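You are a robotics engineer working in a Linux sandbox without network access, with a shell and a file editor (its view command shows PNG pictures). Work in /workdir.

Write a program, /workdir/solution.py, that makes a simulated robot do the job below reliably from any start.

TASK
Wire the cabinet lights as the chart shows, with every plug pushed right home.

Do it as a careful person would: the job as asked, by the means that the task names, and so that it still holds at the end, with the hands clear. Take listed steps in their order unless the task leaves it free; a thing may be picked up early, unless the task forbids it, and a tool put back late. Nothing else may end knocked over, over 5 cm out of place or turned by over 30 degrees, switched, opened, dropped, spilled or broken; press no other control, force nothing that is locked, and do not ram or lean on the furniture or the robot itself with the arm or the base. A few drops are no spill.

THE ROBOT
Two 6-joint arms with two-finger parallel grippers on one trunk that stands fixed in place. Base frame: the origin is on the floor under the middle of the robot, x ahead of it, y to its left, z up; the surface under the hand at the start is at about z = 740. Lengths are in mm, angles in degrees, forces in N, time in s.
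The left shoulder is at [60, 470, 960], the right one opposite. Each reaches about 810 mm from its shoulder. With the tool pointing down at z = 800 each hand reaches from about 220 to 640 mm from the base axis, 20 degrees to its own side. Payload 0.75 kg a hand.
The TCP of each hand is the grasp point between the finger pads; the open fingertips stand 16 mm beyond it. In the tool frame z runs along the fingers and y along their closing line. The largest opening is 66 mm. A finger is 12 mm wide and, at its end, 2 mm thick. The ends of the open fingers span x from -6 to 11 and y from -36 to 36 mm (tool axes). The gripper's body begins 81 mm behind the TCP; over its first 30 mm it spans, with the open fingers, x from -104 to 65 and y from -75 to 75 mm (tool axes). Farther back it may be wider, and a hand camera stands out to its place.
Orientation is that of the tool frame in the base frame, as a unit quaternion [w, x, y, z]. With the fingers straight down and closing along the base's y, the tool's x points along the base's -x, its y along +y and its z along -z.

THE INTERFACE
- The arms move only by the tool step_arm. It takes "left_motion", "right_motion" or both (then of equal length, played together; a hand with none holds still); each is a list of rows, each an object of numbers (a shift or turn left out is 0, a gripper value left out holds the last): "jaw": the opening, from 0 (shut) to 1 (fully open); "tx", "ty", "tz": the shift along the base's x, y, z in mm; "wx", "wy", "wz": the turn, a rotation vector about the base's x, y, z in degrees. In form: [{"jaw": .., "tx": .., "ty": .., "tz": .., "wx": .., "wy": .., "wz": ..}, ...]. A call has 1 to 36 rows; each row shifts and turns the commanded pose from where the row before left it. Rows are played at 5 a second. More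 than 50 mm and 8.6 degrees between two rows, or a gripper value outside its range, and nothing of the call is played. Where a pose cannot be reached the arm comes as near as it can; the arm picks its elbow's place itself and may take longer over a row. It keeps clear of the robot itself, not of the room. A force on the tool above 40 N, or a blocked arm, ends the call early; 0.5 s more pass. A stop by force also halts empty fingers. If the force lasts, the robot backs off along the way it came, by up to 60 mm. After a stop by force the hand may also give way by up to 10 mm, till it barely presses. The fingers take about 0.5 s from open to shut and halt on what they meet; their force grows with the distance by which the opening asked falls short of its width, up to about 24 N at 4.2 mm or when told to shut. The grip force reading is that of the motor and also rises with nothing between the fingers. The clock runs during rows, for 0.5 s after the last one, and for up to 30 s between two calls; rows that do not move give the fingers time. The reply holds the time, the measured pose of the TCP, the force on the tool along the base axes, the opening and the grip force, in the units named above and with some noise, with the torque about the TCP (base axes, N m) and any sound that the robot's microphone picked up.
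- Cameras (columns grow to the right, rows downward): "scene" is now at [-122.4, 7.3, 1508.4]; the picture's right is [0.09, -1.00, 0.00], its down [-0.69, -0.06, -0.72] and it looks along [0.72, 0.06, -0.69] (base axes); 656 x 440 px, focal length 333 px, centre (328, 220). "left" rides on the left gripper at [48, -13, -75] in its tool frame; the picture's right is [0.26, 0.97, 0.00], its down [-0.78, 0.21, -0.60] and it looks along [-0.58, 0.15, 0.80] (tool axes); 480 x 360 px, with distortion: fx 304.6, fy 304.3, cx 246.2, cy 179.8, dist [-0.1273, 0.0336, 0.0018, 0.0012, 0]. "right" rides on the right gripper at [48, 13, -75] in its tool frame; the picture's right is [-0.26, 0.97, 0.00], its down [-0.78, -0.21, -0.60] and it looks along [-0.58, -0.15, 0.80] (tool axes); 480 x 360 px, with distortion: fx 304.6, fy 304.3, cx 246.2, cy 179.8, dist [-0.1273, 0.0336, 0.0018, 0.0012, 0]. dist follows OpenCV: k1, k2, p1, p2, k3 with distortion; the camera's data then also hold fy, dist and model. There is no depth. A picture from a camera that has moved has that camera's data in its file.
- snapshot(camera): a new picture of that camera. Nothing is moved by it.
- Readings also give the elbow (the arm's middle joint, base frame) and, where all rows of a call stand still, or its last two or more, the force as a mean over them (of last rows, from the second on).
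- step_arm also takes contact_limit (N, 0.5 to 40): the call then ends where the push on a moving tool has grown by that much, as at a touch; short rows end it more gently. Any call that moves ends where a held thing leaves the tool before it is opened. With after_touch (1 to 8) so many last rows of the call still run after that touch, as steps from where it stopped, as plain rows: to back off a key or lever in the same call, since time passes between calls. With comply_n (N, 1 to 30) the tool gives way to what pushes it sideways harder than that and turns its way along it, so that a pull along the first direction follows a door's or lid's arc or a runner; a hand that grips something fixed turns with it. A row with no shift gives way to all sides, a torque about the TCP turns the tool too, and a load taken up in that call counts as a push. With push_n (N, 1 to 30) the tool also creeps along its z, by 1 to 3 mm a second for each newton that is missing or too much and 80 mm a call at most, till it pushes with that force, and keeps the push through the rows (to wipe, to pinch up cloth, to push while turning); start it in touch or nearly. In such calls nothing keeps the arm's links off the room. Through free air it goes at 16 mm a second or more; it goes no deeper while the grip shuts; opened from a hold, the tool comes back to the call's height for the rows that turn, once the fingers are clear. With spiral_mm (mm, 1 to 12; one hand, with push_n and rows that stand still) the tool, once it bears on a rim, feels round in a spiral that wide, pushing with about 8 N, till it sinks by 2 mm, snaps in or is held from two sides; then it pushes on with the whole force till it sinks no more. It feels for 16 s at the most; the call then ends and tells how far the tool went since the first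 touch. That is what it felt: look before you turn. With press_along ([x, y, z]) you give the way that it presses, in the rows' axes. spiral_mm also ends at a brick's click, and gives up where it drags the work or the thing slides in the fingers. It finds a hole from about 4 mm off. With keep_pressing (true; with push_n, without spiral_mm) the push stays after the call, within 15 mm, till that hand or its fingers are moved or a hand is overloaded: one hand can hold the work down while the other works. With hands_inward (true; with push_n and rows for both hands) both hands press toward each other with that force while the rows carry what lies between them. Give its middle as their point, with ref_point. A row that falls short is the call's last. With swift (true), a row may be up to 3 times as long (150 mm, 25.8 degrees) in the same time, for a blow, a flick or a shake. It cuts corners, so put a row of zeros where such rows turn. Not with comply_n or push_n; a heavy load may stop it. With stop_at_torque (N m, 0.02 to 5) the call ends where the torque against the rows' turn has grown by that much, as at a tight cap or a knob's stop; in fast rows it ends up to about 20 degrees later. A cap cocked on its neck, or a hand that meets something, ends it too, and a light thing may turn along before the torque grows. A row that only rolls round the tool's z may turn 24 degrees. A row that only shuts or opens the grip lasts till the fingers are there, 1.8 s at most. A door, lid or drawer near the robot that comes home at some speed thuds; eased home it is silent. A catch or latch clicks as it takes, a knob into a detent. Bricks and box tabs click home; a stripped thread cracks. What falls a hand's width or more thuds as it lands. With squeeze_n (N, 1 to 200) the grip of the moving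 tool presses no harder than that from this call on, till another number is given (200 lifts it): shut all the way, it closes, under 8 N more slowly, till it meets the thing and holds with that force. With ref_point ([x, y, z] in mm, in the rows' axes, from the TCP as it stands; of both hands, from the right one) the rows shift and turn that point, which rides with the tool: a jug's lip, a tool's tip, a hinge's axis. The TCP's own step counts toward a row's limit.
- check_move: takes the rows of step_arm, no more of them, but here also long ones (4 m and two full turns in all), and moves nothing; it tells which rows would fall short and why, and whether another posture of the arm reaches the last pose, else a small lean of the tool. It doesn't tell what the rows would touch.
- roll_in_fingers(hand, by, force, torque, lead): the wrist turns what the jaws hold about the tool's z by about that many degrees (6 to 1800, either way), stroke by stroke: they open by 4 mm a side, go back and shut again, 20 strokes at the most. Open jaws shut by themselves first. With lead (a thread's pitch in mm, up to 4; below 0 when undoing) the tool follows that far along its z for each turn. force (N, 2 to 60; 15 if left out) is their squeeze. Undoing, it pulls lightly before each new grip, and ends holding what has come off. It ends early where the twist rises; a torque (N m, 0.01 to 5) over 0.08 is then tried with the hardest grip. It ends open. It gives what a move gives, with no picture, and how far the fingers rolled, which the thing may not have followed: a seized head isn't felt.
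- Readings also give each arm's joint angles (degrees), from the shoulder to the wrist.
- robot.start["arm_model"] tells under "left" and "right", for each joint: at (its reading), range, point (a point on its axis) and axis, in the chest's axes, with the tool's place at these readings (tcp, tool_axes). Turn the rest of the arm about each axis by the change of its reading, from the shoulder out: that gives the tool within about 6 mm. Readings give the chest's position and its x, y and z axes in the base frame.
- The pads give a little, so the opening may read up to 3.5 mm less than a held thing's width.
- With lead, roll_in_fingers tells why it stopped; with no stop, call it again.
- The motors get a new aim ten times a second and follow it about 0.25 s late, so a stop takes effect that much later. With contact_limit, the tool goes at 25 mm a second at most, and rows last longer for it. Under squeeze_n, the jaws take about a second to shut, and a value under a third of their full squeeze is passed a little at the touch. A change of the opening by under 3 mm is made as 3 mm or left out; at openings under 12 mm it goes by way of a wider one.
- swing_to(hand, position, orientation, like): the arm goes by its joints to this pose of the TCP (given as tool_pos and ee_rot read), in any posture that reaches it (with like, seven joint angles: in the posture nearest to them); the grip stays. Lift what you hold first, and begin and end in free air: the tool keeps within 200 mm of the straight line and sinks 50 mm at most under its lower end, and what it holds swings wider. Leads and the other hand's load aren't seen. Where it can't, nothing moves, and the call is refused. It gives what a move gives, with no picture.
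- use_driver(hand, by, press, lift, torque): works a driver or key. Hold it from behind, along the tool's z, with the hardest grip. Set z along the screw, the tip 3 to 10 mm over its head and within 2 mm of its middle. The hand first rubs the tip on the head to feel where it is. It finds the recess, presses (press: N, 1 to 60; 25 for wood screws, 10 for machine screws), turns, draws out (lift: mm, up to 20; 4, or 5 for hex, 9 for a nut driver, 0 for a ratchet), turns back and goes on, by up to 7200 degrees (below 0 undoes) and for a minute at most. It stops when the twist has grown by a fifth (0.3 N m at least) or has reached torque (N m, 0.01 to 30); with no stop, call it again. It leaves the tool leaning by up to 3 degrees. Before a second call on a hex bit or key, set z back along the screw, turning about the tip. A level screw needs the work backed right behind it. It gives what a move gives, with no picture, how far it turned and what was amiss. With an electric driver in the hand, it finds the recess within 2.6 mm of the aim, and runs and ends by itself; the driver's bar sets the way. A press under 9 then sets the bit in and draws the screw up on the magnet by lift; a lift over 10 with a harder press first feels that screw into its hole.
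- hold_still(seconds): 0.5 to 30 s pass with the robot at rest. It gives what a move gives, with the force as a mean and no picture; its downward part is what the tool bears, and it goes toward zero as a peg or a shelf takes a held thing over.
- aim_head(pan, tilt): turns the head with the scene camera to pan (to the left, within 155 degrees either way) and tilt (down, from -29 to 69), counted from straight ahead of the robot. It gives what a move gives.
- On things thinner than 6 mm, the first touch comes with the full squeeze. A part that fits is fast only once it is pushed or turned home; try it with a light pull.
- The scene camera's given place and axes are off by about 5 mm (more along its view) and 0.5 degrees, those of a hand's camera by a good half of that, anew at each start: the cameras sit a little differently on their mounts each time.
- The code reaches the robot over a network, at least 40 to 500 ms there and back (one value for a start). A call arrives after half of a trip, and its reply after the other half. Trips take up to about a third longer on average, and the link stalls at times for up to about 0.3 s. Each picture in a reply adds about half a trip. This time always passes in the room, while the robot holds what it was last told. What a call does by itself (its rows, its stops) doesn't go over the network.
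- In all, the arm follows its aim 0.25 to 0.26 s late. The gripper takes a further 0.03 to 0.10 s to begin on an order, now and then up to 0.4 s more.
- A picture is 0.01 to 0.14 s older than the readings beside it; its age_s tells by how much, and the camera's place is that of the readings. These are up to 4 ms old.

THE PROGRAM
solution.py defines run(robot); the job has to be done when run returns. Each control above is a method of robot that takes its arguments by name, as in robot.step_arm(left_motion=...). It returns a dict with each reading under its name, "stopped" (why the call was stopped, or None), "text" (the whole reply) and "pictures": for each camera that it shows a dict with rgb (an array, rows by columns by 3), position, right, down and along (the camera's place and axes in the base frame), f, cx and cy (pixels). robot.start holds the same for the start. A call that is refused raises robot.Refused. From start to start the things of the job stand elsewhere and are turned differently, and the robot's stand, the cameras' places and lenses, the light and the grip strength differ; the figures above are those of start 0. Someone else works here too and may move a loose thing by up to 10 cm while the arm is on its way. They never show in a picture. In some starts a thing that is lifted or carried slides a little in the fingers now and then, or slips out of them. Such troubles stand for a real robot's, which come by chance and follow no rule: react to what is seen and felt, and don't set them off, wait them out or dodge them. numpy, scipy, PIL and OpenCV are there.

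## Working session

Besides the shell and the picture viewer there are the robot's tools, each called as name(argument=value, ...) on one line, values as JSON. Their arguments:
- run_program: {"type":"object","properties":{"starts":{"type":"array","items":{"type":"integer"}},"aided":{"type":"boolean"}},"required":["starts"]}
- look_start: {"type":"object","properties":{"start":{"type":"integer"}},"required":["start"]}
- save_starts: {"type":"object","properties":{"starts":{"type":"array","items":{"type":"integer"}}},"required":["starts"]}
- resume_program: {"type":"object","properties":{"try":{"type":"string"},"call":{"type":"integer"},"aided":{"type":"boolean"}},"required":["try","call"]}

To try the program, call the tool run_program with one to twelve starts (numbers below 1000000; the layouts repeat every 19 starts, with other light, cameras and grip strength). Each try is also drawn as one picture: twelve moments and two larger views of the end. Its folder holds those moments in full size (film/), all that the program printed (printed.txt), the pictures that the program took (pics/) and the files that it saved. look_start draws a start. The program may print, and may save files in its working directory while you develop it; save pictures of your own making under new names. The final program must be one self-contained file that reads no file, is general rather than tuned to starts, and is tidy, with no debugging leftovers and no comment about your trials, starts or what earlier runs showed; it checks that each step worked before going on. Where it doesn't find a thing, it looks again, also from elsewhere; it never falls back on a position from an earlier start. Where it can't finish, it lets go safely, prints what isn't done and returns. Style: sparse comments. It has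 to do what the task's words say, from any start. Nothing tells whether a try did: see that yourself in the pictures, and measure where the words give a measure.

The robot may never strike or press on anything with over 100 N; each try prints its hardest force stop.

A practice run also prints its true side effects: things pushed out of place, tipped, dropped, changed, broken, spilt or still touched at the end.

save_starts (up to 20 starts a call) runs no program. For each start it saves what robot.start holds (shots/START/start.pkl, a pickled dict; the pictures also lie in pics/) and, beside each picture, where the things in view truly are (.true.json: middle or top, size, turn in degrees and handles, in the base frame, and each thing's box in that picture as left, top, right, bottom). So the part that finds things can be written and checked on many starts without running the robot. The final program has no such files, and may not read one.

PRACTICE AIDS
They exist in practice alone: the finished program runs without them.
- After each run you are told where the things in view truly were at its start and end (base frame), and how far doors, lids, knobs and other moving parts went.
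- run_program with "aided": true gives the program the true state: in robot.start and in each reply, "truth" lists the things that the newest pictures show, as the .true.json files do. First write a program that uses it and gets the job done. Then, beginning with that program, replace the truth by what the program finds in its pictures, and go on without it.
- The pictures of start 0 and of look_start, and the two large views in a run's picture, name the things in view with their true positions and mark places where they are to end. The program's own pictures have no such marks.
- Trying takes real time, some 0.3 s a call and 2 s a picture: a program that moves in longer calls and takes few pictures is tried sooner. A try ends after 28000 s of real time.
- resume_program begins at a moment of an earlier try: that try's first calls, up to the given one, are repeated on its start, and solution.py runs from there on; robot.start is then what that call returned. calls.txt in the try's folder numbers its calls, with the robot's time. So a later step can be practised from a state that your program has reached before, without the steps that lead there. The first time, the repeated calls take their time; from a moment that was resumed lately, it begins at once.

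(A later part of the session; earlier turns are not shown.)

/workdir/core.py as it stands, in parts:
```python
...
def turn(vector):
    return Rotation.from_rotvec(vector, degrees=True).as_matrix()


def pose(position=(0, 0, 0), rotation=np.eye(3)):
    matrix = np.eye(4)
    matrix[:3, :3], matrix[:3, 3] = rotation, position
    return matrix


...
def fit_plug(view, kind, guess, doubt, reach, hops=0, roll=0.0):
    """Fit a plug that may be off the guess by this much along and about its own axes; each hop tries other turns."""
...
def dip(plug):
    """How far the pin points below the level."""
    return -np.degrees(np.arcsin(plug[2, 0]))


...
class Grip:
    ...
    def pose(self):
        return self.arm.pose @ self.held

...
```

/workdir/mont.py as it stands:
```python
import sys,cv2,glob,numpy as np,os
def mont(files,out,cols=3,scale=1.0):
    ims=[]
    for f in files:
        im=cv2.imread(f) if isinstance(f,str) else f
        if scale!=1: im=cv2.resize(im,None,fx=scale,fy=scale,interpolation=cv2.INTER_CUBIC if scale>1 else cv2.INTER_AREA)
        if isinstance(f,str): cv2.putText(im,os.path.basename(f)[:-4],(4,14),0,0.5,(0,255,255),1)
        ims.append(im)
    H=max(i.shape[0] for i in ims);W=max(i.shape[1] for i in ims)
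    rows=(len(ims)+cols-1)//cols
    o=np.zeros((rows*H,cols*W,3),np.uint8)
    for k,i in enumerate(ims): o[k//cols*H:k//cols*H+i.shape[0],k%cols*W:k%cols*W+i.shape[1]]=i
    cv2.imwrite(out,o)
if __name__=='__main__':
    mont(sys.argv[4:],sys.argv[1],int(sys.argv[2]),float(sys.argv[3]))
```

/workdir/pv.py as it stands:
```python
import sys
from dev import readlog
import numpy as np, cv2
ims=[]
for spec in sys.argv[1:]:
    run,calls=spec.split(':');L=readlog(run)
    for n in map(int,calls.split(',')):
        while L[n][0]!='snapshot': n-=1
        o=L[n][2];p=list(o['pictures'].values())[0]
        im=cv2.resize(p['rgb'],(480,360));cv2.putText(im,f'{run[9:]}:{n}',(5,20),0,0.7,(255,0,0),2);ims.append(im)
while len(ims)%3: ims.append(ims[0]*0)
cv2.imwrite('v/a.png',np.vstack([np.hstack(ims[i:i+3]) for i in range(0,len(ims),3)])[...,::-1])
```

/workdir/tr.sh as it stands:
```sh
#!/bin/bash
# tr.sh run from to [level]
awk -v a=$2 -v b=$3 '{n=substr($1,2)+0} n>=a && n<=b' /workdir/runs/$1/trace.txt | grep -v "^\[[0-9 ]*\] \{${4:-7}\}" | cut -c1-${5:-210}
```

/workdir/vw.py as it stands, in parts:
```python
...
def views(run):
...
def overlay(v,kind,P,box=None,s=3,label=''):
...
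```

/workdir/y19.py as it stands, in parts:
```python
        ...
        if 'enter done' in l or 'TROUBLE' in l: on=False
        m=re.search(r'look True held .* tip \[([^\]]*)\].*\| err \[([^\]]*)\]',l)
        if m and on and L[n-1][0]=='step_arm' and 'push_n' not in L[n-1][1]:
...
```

View /workdir/v/a.png

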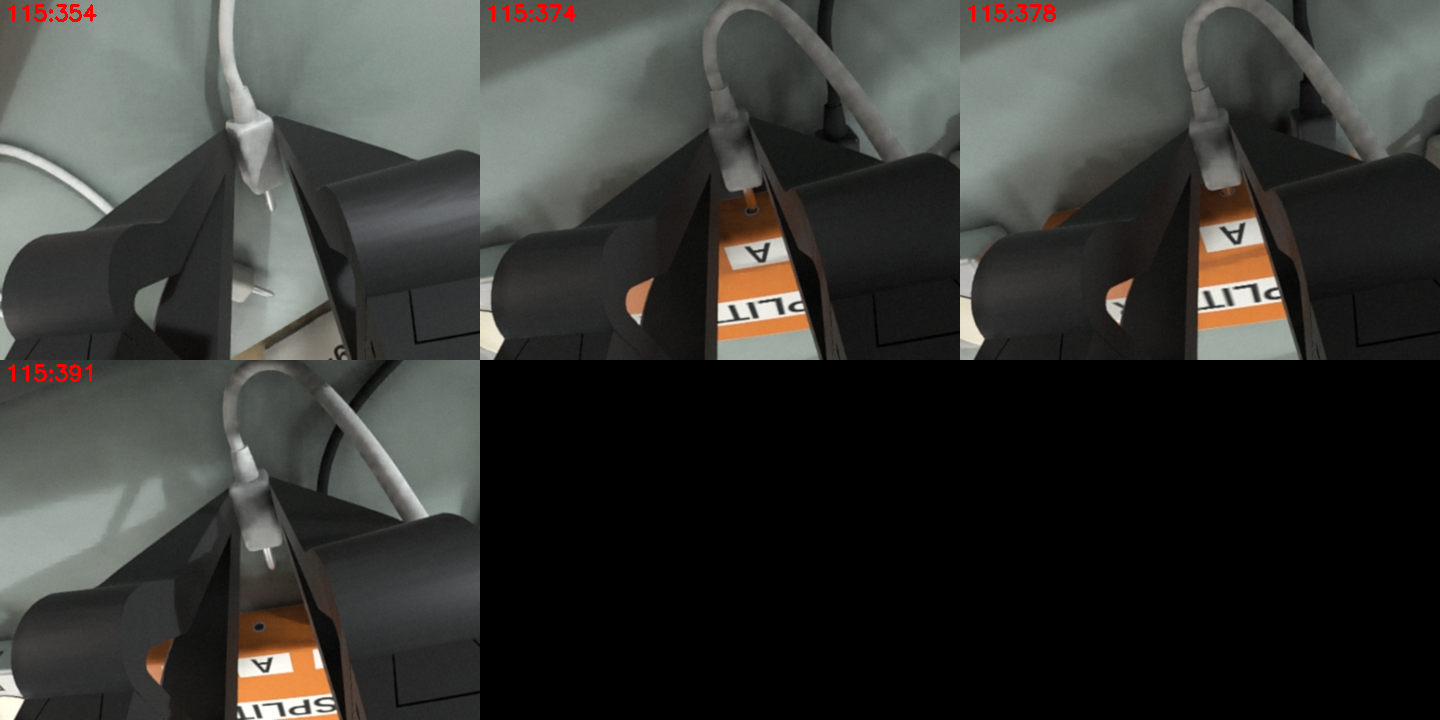

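```bash
cd /workdir && s(){ echo "=== $1 $3"; ./tr.sh 022_start$1 $2 $3 7 170 | grep -v "fit\|fix" | awk '/shove/{n++; if(n%2) next} {print}' | sed 's/held//; s/look True//; s/the right tool went since the first touch//; s/the left tool went since the first touch//' ; }; s 117 180 205; s 117 395 420; s 123 370 396; s 127 575 598; s 128 290 315; s 128 655 678
```

```text
=== 117 205
[180 296]      0.83  [-0.1 -0.1  8.2] tip [ -1.9 -23.1  11.1] h-0 d0 | err [ 0.1 -1.   0.2] true d0
[182 298]      0.82  [-0.  -0.1  8.2] tip [ -2.6 -24.2  11.5] h-0 d0 | err [-0.6 -0.1 -0.4] true d0
[184 299]      0.79  [-0.  -0.1  8.2] tip [ -0.  -23.2  12.1] h0 d-0 | err [-0.  -0.4  0.1] true d0
[186 302]      0.77  [ 0.  -0.1  8.1] tip [  4.  -24.3  12.8] h-0 d-0 | err [ 0.  -0.1 -0.2] true d0
[187 304]    press left 7 [261.9, -50.0, 778.8] [-7.74, 16.17, -0.24]
[188 304]      0.35  [ 0.  -0.1  8.1] tip [ 11.  -24.4  13.1] h0 d1 | err [ 0.  -0.4  0.4] true d1
[188 304] enter done
[190 307]      shove [13.   0.5  0.4] [-29.4 -22.9  21.4] p4.3
[192 310]      shove [19.2  3.  -0.4] [-27.  -23.2  21.6] p4.3
[194 314]      shove [23.6  2.  -1.1] [-24.6 -23.5  21.4] p5.1
[196 318]      shove [26.7 -2.   0.6] [-23.4 -24.   21.2] p5.2
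[198 323]      shove [27.6 -3.4 -0.3] [-23.2 -24.1  21.1] p5.3
[200 325]      shove [26.4  1.  -1.7] [-22.4 -24.   21. ] p5.5
[202 329]      shove [ 1.3 -5.  -0.3] [-22.5 -23.4  20.7] p4.8
[204 331]      shove [ 0.9 -2.1  0.2] [-22.4 -23.5  20.7] p4.6
[205 331]      0.42  [ 0.4 -0.1  8.3] tip [ 20.8 -23.9  12.4] h0 d0 | err [ 0.8  0.1 -0.6] true d0
[205 331] NOT HOME splitter IN roll -0.0
=== 117 420
[395 641]      0.81  [-0.2  0.2  8.6] tip [  0.7 -56.9  12.1] h-0 d0 | err [-0.3  0.3  0.3] true d-4
[396 643]    press right 7 [269.8, -96.3, 778.4] [-9.65, -5.82, -5.26]
[397 643]      0.73  [-0.2  0.2  8.6] tip [  1.2 -57.8  12.2] h0 d1 | err [0.2 0.2 0.5] true d-4
[398 647]    press right 10 [275.6, -96.4, 778.2] [-12.48, -8.29, -3.23] : [5.8, 0.2, -0.4] stopped in row 10 (right hand): it sa
[399 647]      0.88  [0.1 0.1 8.6] tip [  6.7 -58.   11.8] h-1 d1 | err [-0.3  0.3  0.1] true d-3
[399 647] enter done
[401 650]      shove [ 2.  -2.9 -4.2] [-21.4 -57.4  20.6] p8.5
[403 653]      shove [ 8.9  0.7 -2.5] [-21.2 -57.   20.6] p8.5
[405 655]      shove [15.6  2.1  0.2] [-21.1 -56.8  20.6] p8.5
[407 658]      shove [21.3  0.6 -0.2] [-20.2 -56.7  20.7] p8.6
[409 660]      shove [27.   2.2  0.2] [-19.  -56.5  20.8] p8.7
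[411 663]      shove [27.9  0.2 -1.8] [-18.8 -56.5  20.8] p8.7
[413 666]      shove [26.6  1.1  3.2] [-18.7 -56.6  20.8] p8.6
[415 668]      shove [24.3 -3.1  0.9] [-18.2 -56.7  20.6] p8.7
[417 671]      shove [-2.2 -2.9  4. ] [-18.4 -57.6  20.8] p8.8
[419 674]      shove [-2.4 -5.3  5.8] [-18.4 -57.9  20.9] p8.7
[420 674]      0.66  [0.5 0.1 8.8] tip [  9.2 -57.8  12. ] h-1 d0 | err [-0.8  0.5  0.2] true d-3
[420 674] NOT HOME splitter A roll 0.0
=== 123 396
[371 598]      0.67  [-5.4 -0.  10.6] tip [ 2.7 60.2 11.1] h-0 d1 | err [-0.2  0.4 -0.4] true d-2
[373 599]      0.72  [-5.4 -0.  10.6] tip [ 3.5 60.2 11.2] h0 d0 | err [-0.5  0.1 -0.7] true d-3
[375 601]      0.69  [-5.4 -0.  10.6] tip [ 4.2 60.1 11.2] h0 d0 | err [ 0.2  0.  -0.8] true d-3
[376 603]    press left 7 [365.0, 90.0, 778.7] [-11.53, 9.78, 5.74]
[377 603]      0.63  [-5.4  0.1 10.5] tip [ 6.3 60.1 11.2] h0 d-0 | err [ 0.3 -0.1 -1. ] true d-3
[377 603] enter done
[379 607]      shove [ 8.2  2.5 -0.9] [-26.5  60.5  20.3] p11.7
[381 609]      shove [14.6 -5.3  0.2] [-25.6  60.   20.4] p11.8
[383 612]      shove [17.7  1.2 -1.4] [-24.6  60.1  20.4] p11.9
[385 615]      shove [28.4 -4.5 -2.1] [-23.8  59.9  20.3] p11.9
[387 618]      shove [27.1 -1.  -2.5] [-23.3  59.8  20.1] p11.9
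[389 620]      shove [28.8 -1.3 -0.8] [-23.2  59.8  20.1] p11.8
[391 623]      shove [26.   2.4 -3.4] [-23.   59.7  20.1] p11.9
[393 626]      shove [-2.5  2.9  5.6] [-23.7  60.3  20.6] p11.9
[395 629]      shove [-7.8 10.   3.3] [-23.9  60.5  20.7] p11.9
[396 629]      0.73  [-5.4  0.1 10.8] tip [10.4 60.2 11.3] h0 d-0 | err [ 1.4  0.2 -0.9] true d-3
[396 629] NOT HOME lamp A roll -0.0
=== 127 598
[576 815]      0.89  [-1.8  0.1  9.1] tip [  -0.6 -126.6   11.8] h0 d-0 | err [0.4 0.2 0.7] true d0
[578 816]      0.89  [-1.8  0.1  9.1] tip [   0.4 -126.1   11.9] h0 d0 | err [ 0.4 -0.1  0. ] true d0
[580 817]      0.85  [-1.8  0.1  9.1] tip [   0.5 -125.4   12.2] h-0 d0 | err [ 0.5 -0.4  0.4] true d0
[581 820]    press right 7 [361.5, -52.8, 782.2] [-13.16, -10.74, 6.1]
[582 820]      0.85  [-1.8  0.1  9.1] tip [   0.4 -125.3   12.2] h-0 d1 | err [-0.6 -0.3  0.4] true d0
[583 825]    press right 10 [368.4, -53.1, 781.6] [-15.01, -9.57, 5.39] : [6.8, -0.3, -0.8] stopped in row 10 (right hand): it sa
[584 825]      0.87  [-1.4  0.   8.9] tip [   6.4 -125.5   15. ] h1 d-7 | err [-0.4  0.3  0.1] true d-3
[584 825] enter done
[586 828]      shove [ 0.9 -4.3 -1.7] [ -22.3 -125.3   20.5] p4.6
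[588 830]      shove [ 8.4  5.2 -0.6] [ -22.3 -125.2   20.4] p4.8
[590 833]      shove [17.2  0.8  0.4] [ -21.1 -125.4   20.4] p4.8
[592 836]      shove [25.3  5.2 -0.2] [ -19.7 -125.5   20.4] p4.9
[594 838]      shove [27.4  0.2  0.9] [ -18.9 -125.7   20.2] p5.1
[596 841]    !! right stopped in row 3 (right hand): the force on the tool passed its limit at 40 N (the readings are from after the stop); the commanded pose is now the 
[596 841]      shove [29.5  3.8  0.3] [ -19.6 -125.4   21. ] p5.0
[598 842]      0.60  [-1.3 -0.1  9.1] tip [ -28.4 -110.4   12.4] h2 d-4 | err [-0.3 -0.2 -0.2] true d0
[598 842] NOT HOME splitter C roll 0.0
=== 128 315
[291 409]      0.65  [-2.  -0.2  9.4] tip [ 2.1 59.8 11.4] h-0 d0 | err [-0.9 -1.1 -0.5] true d-2
[293 410]      0.65  [-1.9 -0.2  9.3] tip [ 2.8 60.1 11.8] h-0 d0 | err [-1.2 -0.9 -0.1] true d-2
[294 412]    press left 7 [361.3, 203.1, 780.3] [-11.94, 6.15, 4.75]
[295 412]      0.55  [-1.9 -0.2  9.2] tip [ 6.3 60.1 11.8] h0 d0 | err [-0.7 -1.  -0.2] true d-2
[295 412] enter done
[297 414]      shove [10.  -0.7 -0.4] [-22.1  60.7  21. ] p6.1
[299 416]      shove [11.5  2.1 -3.7] [-21.3  60.5  20.7] p6.4
[301 419]      shove [20.  -3.4 -0.7] [-20.7  60.6  20.9] p6.5
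[303 421]      shove [23.3  0.7 -2.5] [-19.7  61.   20.7] p6.4
[305 424]      shove [25.2 -1.  -3.3] [-17.6  60.8  20.9] p6.8
[307 426]      shove [28.6  2.  -4.2] [-16.9  60.8  21. ] p6.9
[309 428]      shove [26.6 -1.9 -3.5] [-16.7  60.7  21. ] p6.8
[311 431]      shove [2.9 1.5 3.6] [-17.   60.4  21.2] p6.8
[313 433]      shove [-5.2  3.7  9.7] [-17.6  60.4  21.3] p6.6
[315 434]      0.36  [-1.8 -0.1  9.4] tip [12.1 60.4 12.2] h0 d-0 | err [ 0.1 -0.7  0.1] true d-2
[315 434] NOT HOME lamp A roll -0.0
=== 128 678
[656 897]      0.90  [-0.1  0.3  8.3] tip [   3.9 -309.9   11.2] h-0 d4 | err [ 2.9 -0.8 -0. ] true d-1
[658 898]      0.93  [-0.1  0.4  8.1] tip [   4.8 -309.7   11.3] h0 d0 | err [ 2.8 -0.7  0.5] true d-5
[659 900]    press right 7 [363.0, -167.5, 779.7] [-10.97, -7.09, -2.58]
[660 900]      0.92  [0.  0.4 8.1] tip [   6.4 -309.6   12. ] h0 d1 | err [ 2.4 -0.7  0.4] true d-4
[660 900] enter done
[662 903]      shove [12.  -0.2  1.1] [ -21.3 -310.3   20.4] p8.4
[664 905]      shove [15.9  0.1 -0.8] [ -20.3 -310.1   20.6] p8.6
[666 908]      shove [21.2 -0.6 -1.2] [ -19.9 -309.9   20.5] p8.7
[668 910]      shove [27.2 -0.4 -3.5] [ -19.6 -310.    20.3] p8.6
[670 912]      shove [27.   1.7 -2.2] [ -19.5 -310.1   20.4] p8.6
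[672 914]      shove [29.4  0.1 -2.2] [ -19.4 -310.    20.3] p8.6
[674 917]      shove [-2.4 -5.6  1.7] [ -19.7 -310.3   20.7] p8.6
[676 919]      shove [-9.1 -8.6  4.5] [ -20.  -310.5   20.9] p8.6
[678 920]      0.93  [0.1 0.4 8.3] tip [   8.1 -309.7   12.3] h0 d1 | err [ 2.1 -0.9  0.7] true d-3
[678 920] NOT HOME lamp C roll 0.0
```

```bash
cd /workdir && ./tr.sh 022_start117 312 356 7 200; ./tr.sh 022_start117 452 530 5 200;  python pv.py 022_start117:322,333,345,354,470,481
```

```text
[312 501] plugs 0.0 [ 209.8 -114.4    6.5] h-1 d-0 0.93 58 []; [209.7 -49.9   6.5] h0 d-0 0.90 79 [2]; [209.9  29.6   6.5] h1 d-0 0.87 73 [];
[312 501] FIND ('white', ['lamp A', 'splitter A'], None) [209.9  29.6   6.5] h1 d-0 lamp A
[317 516]   measure [211.5  28.8   6.5] h-0 d-0 | err [ 0.5 -0.2  0.5] true d0
[322 521]   measure [211.3  28.5   6.5] h0 d-0 | err [ 0.3 -0.5  0.5] true d0
[325 526]    press left 3 [495.0, 0.3, 776.4] [-10.59, 13.41, 5.57]
[327 527] grasp left r-0 12.0 p25 share 0.43 [-3.9 -0.1 14.5] [214.1  28.2   5.9] h0 d0 | err [ 2.1  0.2 -1.1] true d0
[329 533]     look True 0.88 held [-3.9 -0.2 14. ] tip [-18.3  56.2  43.3] h-0 d21 | err [0.4 0.2 0.5] true d20
[329 533] carry_over done
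[331 536]    press left 3 [249.3, 34.2, 783.0] [-1.51, -0.94, 6.54]
[332 540]    press left 8 [252.3, 35.6, 773.3] [-2.92, 3.06, 9.83]
[334 543]    press left 1 [252.0, 37.5, 773.5] [-2.88, 4.84, 6.72]
[337 544]     look True 0.70 held [-4.2  0.6  5.7] tip [-12.2  61.8   4.6] h0 d18 | err [ 1.9  0.6 -0.8] true d5
[337 544] LEVEL - p21 share 0.70 [-4.2  0.6  5.7] [-38.   61.6  12.8] h0 d18 | err [ 1.9  0.6 -0.8] true d5
[339 548]    press left 3 [252.1, 32.2, 784.0] [3.88, -8.75, -2.37]
[340 552]    press left 8 [253.7, 29.1, 773.7] [-0.51, 1.44, 8.53]
[342 555]    press left 1 [253.2, 29.8, 773.6] [1.18, -2.16, 6.85]
[345 556]     look True 0.57 held [-4.7  0.7  6.2] tip [-11.8  57.1   9.6] h-1 d16 | err [ 2.2  0.5 -0.5] true d3
[345 556] LEVEL - p21 share 0.57 [-4.7  0.7  6.2] [-37.7  57.5  17.1] h-1 d16 | err [ 2.2  0.5 -0.5] true d3
[345 556] line_up TROUBLE the plug lies askew in the fingers
[345 556] connect TROUBLE the plug lies askew in the fingers
[347 567]    press left 3 [480.5, -7.0, 779.3] [-0.15, -0.69, 4.38]
[349 570] set_down done
[349 570] let_go done
[352 578] plugs 0.0 [163.4 -50.8   6.5] h180 d0 0.94 44 []; [ 210.2 -194.6    6.5] h1 d-0 0.91 9 []; [ 210.1 -115.1    6.5] h0 d0 0.86 54 [];
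[354 583] plugs 0.0 [163.5 -50.3   6.5] h180 d-0 0.98 69 [1]; [190.2  24.   10.2] h14 d3 0.91 6 []; [272.  117.9   6.5] h95 d-0 0.53 68 [0];
[354 583] FIND ('white', ['lamp A', 'splitter A'], None) [163.5 -50.3   6.5] h180 d-0 splitter A
[356 593]   measure [164.5 -51.3   6.5] h-180 d-0 | err [ 0.5 -0.3  0.5] true d0
[456 723] HOME splitter A roll 0.0
[458 727] secure done
[461 733] plugs 0.0 [-13.2 -58.5   6.5] h-0 d0 1.00 72 []; [ 207.1 -114.3    6.5] h-0 d0 0.93 79 [2]; [ 207.3 -192.9    6.5] h-1 d0 0.90 79 [1]; [ 207.5 -256.7    6.5] h-2 d0 0.92 8 [];
[461 733] plugs 24.6
[461 733] plugs -18.0
[463 745] plugs 0.0 [-11.4 -58.5   6.5] h-0 d-0 0.98 79 [];
[463 745] plugs 24.6
[463 745] plugs -18.0
[465 755] plugs 0.0 [ 209.9 -115.1    6.5] h-1 d-0 0.87 57 []; [ 210.1 -194.5    6.5] h0 d0 0.91 5 []; [ 81.8 -87.4   6.8] h-94 d15 0.65 7 [];
[465 755] plugs 24.6
[465 755] plugs -18.0
[467 764] plugs 0.0 [ 211.1 -341.     6.5] h-2 d0 0.96 7 []; [ 210.2 -115.8    6.5] h-1 d0 0.81 79 []; [ 81.7 -88.1   7.8] h-95 d13 0.68 7 [];
[467 764] plugs 24.6
[467 764] plugs -18.0
[470 778] plugs 0.0
[470 778] FIND ('white', ['lamp A'], 'splitter A') [ 81.7 -88.1   7.8] h-95 d13 lamp A
[475 792]   measure [ 80.7 -86.9  12.4] h-90 d26 | err [ 0.7  0.3 -0.5] true d25
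[480 797]   measure [ 80.7 -82.9  13.5] h-90 d29 | err [0.7 0.3 0.6] true d25
[483 801]    !! right stopped in row 2 (right hand): the force on the tool passed its limit at 40 N (the readings are from after the stop); the commanded pose is now the measured one
[483 801] settle TROUBLE the right hand was stopped on its way
[483 801] grasp TROUBLE the right hand was stopped on its way
[483 801] connect TROUBLE the right hand was stopped on its way
[485 804] let_go done
[487 809] plugs 0.0 [ 210.3 -115.5    6.5] h-1 d-0 0.96 47 []; [ 210.8 -195.1    6.5] h-2 d-0 0.91 50 [];
[487 809] plugs 24.6
[487 809] plugs -18.0
[489 818] plugs 0.0 [ 209.8 -195.9    6.5] h-2 d-0 0.85 79 [1]; [ 209.7 -116.2    6.5] h-0 d-0 0.79 79 [0];
[489 818] plugs 24.6
[489 818] plugs -18.0
[491 826] plugs 0.0 [-12.6 -57.4   6.5] h1 d0 0.99 71 []; [ 209.1 -259.1    6.5] h-1 d0 0.95 27 []; [ 208.2 -115.4    6.5] h0 d0 0.89 79 []; [ 208.7 -194.6    6.5] h-2 d0 0.88 79 [2];
[491 826] plugs 24.6 [  9.5 -93.3  29.7] h105 d-58 0.81 79 [];
[491 826] plugs -18.0
[493 837] plugs 0.0 [-11.3 -57.5   6.5] h0 d0 0.98 79 [];
[493 837] plugs 24.6 [  56.2 -181.8   31.1] h92 d0 0.53 31 [];
[493 837] plugs -18.0
[495 849] plugs 0.0 [ 209.2 -114.4    6.5] h-1 d-0 0.99 6 [];
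[495 849] plugs 24.6 [ 10.  -90.   31.2] h92 d-43 0.89 78 [];
[495 849] plugs -18.0
[497 859] plugs 0.0 [ 207.6 -258.5    6.5] h-2 d-0 0.95 15 [];
[497 859] plugs 24.6
[497 859] plugs -18.0
[499 870] plugs 0.0 [-12.9 -60.1   6.5] h-0 d0 1.00 29 []; [ 207.6 -113.5    6.5] h0 d-0 0.93 60 []; [ 207.8 -192.3    6.5] h-1 d0 0.90 3 [];
[499 870] plugs 24.6 [  9.4 -57.4  29.8] h99 d-45 0.88 56 [];
[499 870] plugs -18.0
[501 878] plugs 0.0 [-11.2 -60.3   6.5] h-1 d0 1.00 11 [];
[501 878] plugs 24.6 [ 6.4 39.1 30.6] h-81 d26 0.67 7 [];
[501 878] FIND ('white', ['lamp A'], 'splitter A') [ 6.4 39.1 30.6] h-81 d26 lamp A
[503 889]   measure [ 7.9 38.9 24.5] h-91 d29 | err [18.9 95.1 10.5] true d-1
[508 894]   measure [10.5 38.7 31.1] h-90 d-0 | err [21.5 94.7 18.1] true d-1
[512 901]    press right 3 [308.7, 3.3, 800.8] [2.84, 5.87, 1.06]
[515 905] grasp TROUBLE the fingers do not hold the plug
[515 905] connect TROUBLE the fingers do not hold the plug
[517 908] let_go done
[520 916] plugs 0.0
[520 916] plugs 24.6
[520 916] plugs -18.0
[522 923] plugs 0.0 [73.1 88.3  9.1] h-3 d55 0.96 41 [];
[522 923] plugs 24.6 [ 5.2 38.  29.2] h-91 d1 0.62 30 [];
[522 923] plugs -18.0
[524 931] plugs 0.0
[524 931] FIND ('white', ['lamp A'], 'splitter A') [73.1 88.3  9.1] h-3 d55 lamp A
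[526 936] grasp TROUBLE the plug is not where it was
[526 936] connect TROUBLE the plug is not where it was
[528 939] let_go done
[530 941] plugs 0.0
[530 941] plugs 24.6
[530 941] plugs -18.0
```

View /workdir/v/a.png

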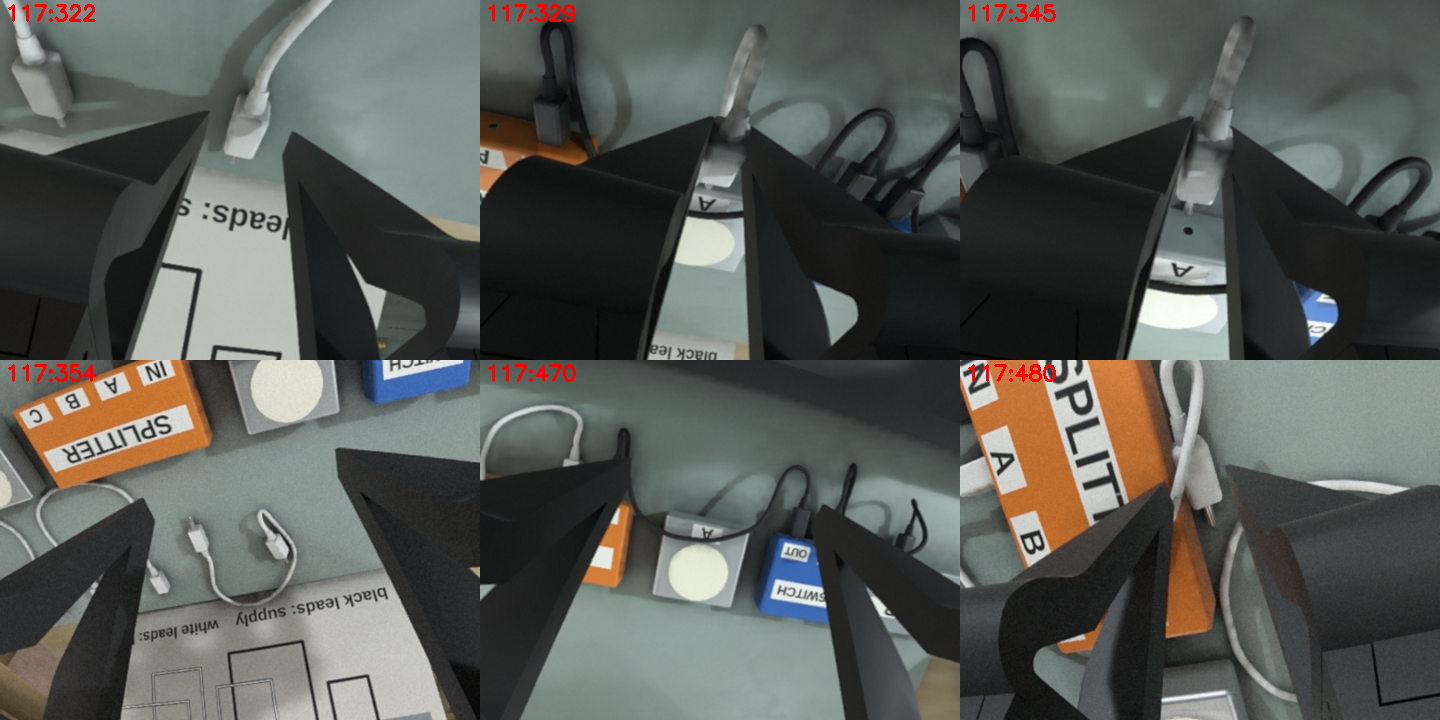

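```bash
cd /workdir && ./tr.sh 022_start117 325 345 9 200; cat vw.py | head -50; grep -h LEVEL runs/022_*/trace.txt | cut -c1-200
```

```text
[325 526]    press left 3 [495.0, 0.3, 776.4] [-10.59, 13.41, 5.57]
[327 527]       fit [ 2.8 -0.1 -0.6 -0.   0.2 -0.1] 0.43
[327 527] grasp left r-0 12.0 p25 share 0.43 [-3.9 -0.1 14.5] [214.1  28.2   5.9] h0 d0 | err [ 2.1  0.2 -1.1] true d0
[329 533]       fit [ 0.3 -0.  -0.  -0.   0.4 -0. ] 0.70
[329 533]       fit [-0.  -0.1  0.5 -0.   1.7 -0.1] 0.88
[329 533]       fix left  True [-1.5 -0.5  0.4 -0.  -0.3  0.1]
[329 533]     look True 0.88 held [-3.9 -0.2 14. ] tip [-18.3  56.2  43.3] h-0 d21 | err [0.4 0.2 0.5] true d20
[329 533] carry_over done
[331 536]    press left 3 [249.3, 34.2, 783.0] [-1.51, -0.94, 6.54]
[332 540]    press left 8 [252.3, 35.6, 773.3] [-2.92, 3.06, 9.83]
[334 543]    press left 1 [252.0, 37.5, 773.5] [-2.88, 4.84, 6.72]
[336 544]       fit [-1.5  0.3  4.7 -0.   0.  -0.1] 0.35
[337 544]       fit [-0.  0.  0. -0.  0. -0.] 0.31
[337 544]       fit [ 1.   0.4  1.7  0.1 17.5  0.5] 0.70
[337 544]       fix left  True [ 0.  -0.4 -0.1  0.1 -0.3  0.1]
[337 544]     look True 0.70 held [-4.2  0.6  5.7] tip [-12.2  61.8   4.6] h0 d18 | err [ 1.9  0.6 -0.8] true d5
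[337 544] LEVEL - p21 share 0.70 [-4.2  0.6  5.7] [-38.   61.6  12.8] h0 d18 | err [ 1.9  0.6 -0.8] true d5
[339 548]    press left 3 [252.1, 32.2, 784.0] [3.88, -8.75, -2.37]
[340 552]    press left 8 [253.7, 29.1, 773.7] [-0.51, 1.44, 8.53]
[342 555]    press left 1 [253.2, 29.8, 773.6] [1.18, -2.16, 6.85]
[344 556]       fit [ 0.6  0.1 -0.5 -0.  -0.  -0.1] 0.67
[345 556]       fit [-0. -0. -0. -0. -0. -0.] 0.57
[345 556]       fit [ 1.1  0.1 -1.2 -0.  -1.3  0. ] 0.71
[345 556]       fix left  True [-0.2  0.2 -0.   0.  -0.  -0. ]
[345 556]     look True 0.57 held [-4.7  0.7  6.2] tip [-11.8  57.1   9.6] h-1 d16 | err [ 2.2  0.5 -0.5] true d3
[345 556] LEVEL - p21 share 0.57 [-4.7  0.7  6.2] [-37.7  57.5  17.1] h-1 d16 | err [ 2.2  0.5 -0.5] true d3
[345 556] line_up TROUBLE the plug lies askew in the fingers
[345 556] connect TROUBLE the plug lies askew in the fingers
import pickle,numpy as np,cv2
from core import *
from dev import readlog
from mont import mont
np.set_printoptions(precision=2,suppress=True,linewidth=200)
def views(run):
    L=readlog(run);out=[]
    with open(f'/workdir/runs/{run}/views.pkl','rb') as f:
        while True:
            try: n,tag,kind,what,cam,bits=pickle.load(f)
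            except EOFError: return out
            m=n
            while m>0 and L[m][0]!='snapshot': m-=1
            out.append((n,tag,kind,what,Lazy(L[m][2],cam,bits)))
class Lazy:
    def __init__(s,o,cam,bits): s.o,s.cam,s.bits=o,cam,bits
    def __call__(s):
        v=View(list(s.o['pictures'].values())[0]);v.camera=s.cam.copy()
        v.clear=np.unpackbits(s.bits)[:v.clear.size].reshape(v.clear.shape).astype(np.float32);return v
def overlay(v,kind,P,box=None,s=3,label=''):
    T=inverse(v.camera)@P
    U=v.pixels(carry(T,plug_outline(kind,T).point))
    if box is None:
        c=(U.min(0)+U.max(0))/2;box=(int(np.clip(c[0]-60,0,360)),int(np.clip(c[1]-85,0,190)),120,170)
    x0,y0,w,h=box
    im=cv2.resize(v.rgb[y0:y0+h,x0:x0+w,::-1].astype(np.uint8),None,fx=s,fy=s,interpolation=cv2.INTER_CUBIC)
    for u in U: cv2.circle(im,tuple((((u-[x0,y0])*s+.5*(s-1))*16).astype(int)),14,(0,0,255),-1,cv2.LINE_AA,4)
    cv2.putText(im,label,(4,14),0,0.5,(0,255,255),1)
    return im
if __name__=='__main__':
    import sys
    ims=[]
    for spec in sys.argv[1:]:
        run,calls=spec.split(':');V=views(run)
        for c in map(int,calls.split(',')):
            W=[w for w in V if w[0]==c and w[1] in ('measure','fit','look','__init__')]
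            n,tag,kind,(g,P,sh),v=max(W,key=lambda w:w[3][2])
            ims.append(overlay(v(),kind,P,label=f'{run[9:]}:{c} {tag} {sh:.2f}'))
    mont(ims,'v/a.png',4)
[333 599] LEVEL - p4 share 0.80 [-3.1  0.2 10.6] [-42.4 -56.3   8.6] h-0 d1 | err [ 1.6 -0.3 -1.5] true d1
[337 544] LEVEL - p21 share 0.70 [-4.2  0.6  5.7] [-38.   61.6  12.8] h0 d18 | err [ 1.9  0.6 -0.8] true d5
[345 556] LEVEL - p21 share 0.57 [-4.7  0.7  6.2] [-37.7  57.5  17.1] h-1 d16 | err [ 2.2  0.5 -0.5] true d3
[159 242] LEVEL - p6 share 0.94 [-1.   0.1  9.7] [-51.8 -27.2   7.3] h0 d1 | err [ 1.2  0.8 -0.8] true d1
[276 395] LEVEL - p19 share 0.68 [-2.  -0.2 10.7] [-42.6 -61.7  10.2] h-1 d16 | err [ 0.3  0.3 -1.3] true d16
[365 554] LEVEL - p6 share 0.50 [-2.8 -0.2 10.9] [-38.8  64.2   7.8] h-0 d1 | err [ 1.2  1.2 -2.3] true d2
[153 246] LEVEL - p4 share 0.80 [-1.3 -0.1  9.7] [-59.7 -21.1   8.2] h0 d1 | err [ 0.3 -0.   0.1] true d0
[282 451] LEVEL - p18 share 0.71 [-1.1 -0.4 11.4] [-41.4 -63.4  11.8] h-0 d15 | err [ 1.5 -0.4 -2.7] true d15
[514 830] LEVEL - p5 share 0.82 [-2.8  0.   9.9] [-35.4 -92.1  12.7] h-1 d1 | err [ 0.6 -0.2 -0.4] true d0
[285 426] LEVEL - p11 share 0.47 [-1.3 -0.1  8.1] [-42.3  62.3  12.9] h0 d8 | err [ 0.7 -0.6 -0.4] true d6
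[365 538] LEVEL - p6 share 0.74 [-2.7  0.2 11.1] [-36.6 -61.9   8.6] h1 d1 | err [ 2.4  0.1 -2.4] true d2
[445 648] LEVEL - p5 share 0.88 [-3.6  0.   9.1] [-37.  -94.3  13. ] h0 d1 | err [ 0.   0.7 -0. ] true d0
[428 595] LEVEL - p1 share 0.57 [-8.6 -1.1 12.3] [ -33.7 -215.2    6.3] h-0 d-2 | err [ 6.3 -2.2 -5.6] true d3
[564 793] LEVEL - p4 share 0.83 [-4.6  0.  10. ] [ -37.9 -129.9    8.8] h-0 d0 | err [ 1.1 -0.9 -1.2] true d0
[302 453] LEVEL - p4 share 0.77 [-8.6  0.6 12.7] [-32.9 -53.1   4.2] h1 d0 | err [ 3.1  0.9 -3.8] true d1
[474 677] LEVEL - p11 share 0.60 [-1.6 -0.1 11.4] [ -40.8 -214.3    9.1] h-0 d8 | err [ 1.2 -0.3 -1.2] true d10
[584 862] LEVEL - p4 share 0.83 [-2.5  0.1  9.5] [-40.9 -93.2   8.9] h1 d0 | err [ 0.1 -0.2 -0.2] true d1
[430 673] LEVEL - p3 share 0.54 [-4.5 -0.9 13.3] [ -37.5 -213.4    6.9] h-1 d0 | err [ 4.5 -1.5 -5.1] true d3
[550 854] LEVEL - p5 share 0.61 [-2.9 -0.2 12.3] [ -36.2 -126.1   10.2] h1 d1 | err [-0.2 -0.1 -1.8] true d7
[318 445] LEVEL - p5 share 0.66 [-0.3  0.1  9.5] [-41.3 -54.1   9.6] h-1 d1 | err [-0.3 -0.1 -1.5] true d4
[453 644] LEVEL - p7 share 0.73 [-4.5  0.2  6.7] [-39.1 -87.8  10.9] h1 d4 | err [ 0.9  0.2 -1.3] true d5
[552 796] LEVEL - p4 share 0.75 [-3.6 -0.1 10.2] [ -42.1 -212.7    8.5] h-0 d1 | err [ 1.9 -0.7 -1.5] true d1
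[695 974] LEVEL - p6 share 0.80 [-4.3 -0.1 10.5] [ -37.3 -122.8    8.6] h-0 d1 | err [ 0.7  0.2 -0.5] true d2
```

```bash
cd /workdir && cat > t1.py <<'E'
from vw import *
import sys
ims=[]
for run,c in (('022_start117',337),('022_start117',345),('022_start120',276),('022_start128',428)):
    V=views(run);W=[w for w in V if w[0]==c and w[1]=='fit']
    n,tag,kind,(g,P,sh),v=max(W,key=lambda w:w[3][2]);v=v()
    row=[]
    for d in (-5,0,5,10,15,20):
        G=P@pose(rotation=turn((d-dip(P))*Y))
        best=max((fit_plug(v,kind,G@pose(o),(4,0.6,4,0,0.5,0.4),8) for o in ((0,0,0),(-3,0,3),(3,0,-3),(3,0,3),(-3,0,-3))),key=lambda f:f[1])
        row.append(f'd{d}:{best[1]:.2f} {best[0][:3,3]}')
        if d in (0,5,15): ims.append(overlay(v,kind,best[0],label=f'{run[9:]}:{c} d{d} {best[1]:.2f}'))
    print(run,c,*row)
mont(ims,'v/a.png',6)
E
python t1.py
```

```text
022_start117 337 d-5:0.41 [-38.43  61.62   9.96] d0:0.43 [-41.38  60.99  13.56] d5:0.60 [-40.15  61.31  12.59] d10:0.45 [-40.04  61.39  13.33] d15:0.64 [-38.13  62.07  12.17] d20:0.62 [-35.23  62.68  10.61]
022_start117 345 d-5:0.40 [-39.34  56.77  15.87] d0:0.49 [-32.82  57.98  10.01] d5:0.74 [-37.27  57.19  15.03] d10:0.64 [-41.64  56.56  19.73] d15:0.71 [-35.44  57.71  14.82] d20:0.35 [-34.16  57.72  15.19]
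022_start120 276 d-5:0.34 [-38.68 -63.27   3.76] d0:0.34 [-37.48 -63.83   2.75] d5:0.43 [-40.2  -63.07   6.4 ] d10:0.39 [-40.98 -62.85   7.71] d15:0.69 [-42.93 -62.2   10.82] d20:0.58 [-44.71 -61.4   14.11]
022_start128 428 d-5:0.53 [ -38.18 -214.13   10.29] d0:0.57 [ -34.92 -214.84    7.7 ] d5:0.54 [ -30.26 -216.17    3.02] d10:0.54 [ -34.2  -215.25    7.9 ] d15:0.47 [ -34.42 -215.2     8.92] d20:0.50 [ -31.15 -215.69    6.56]
```

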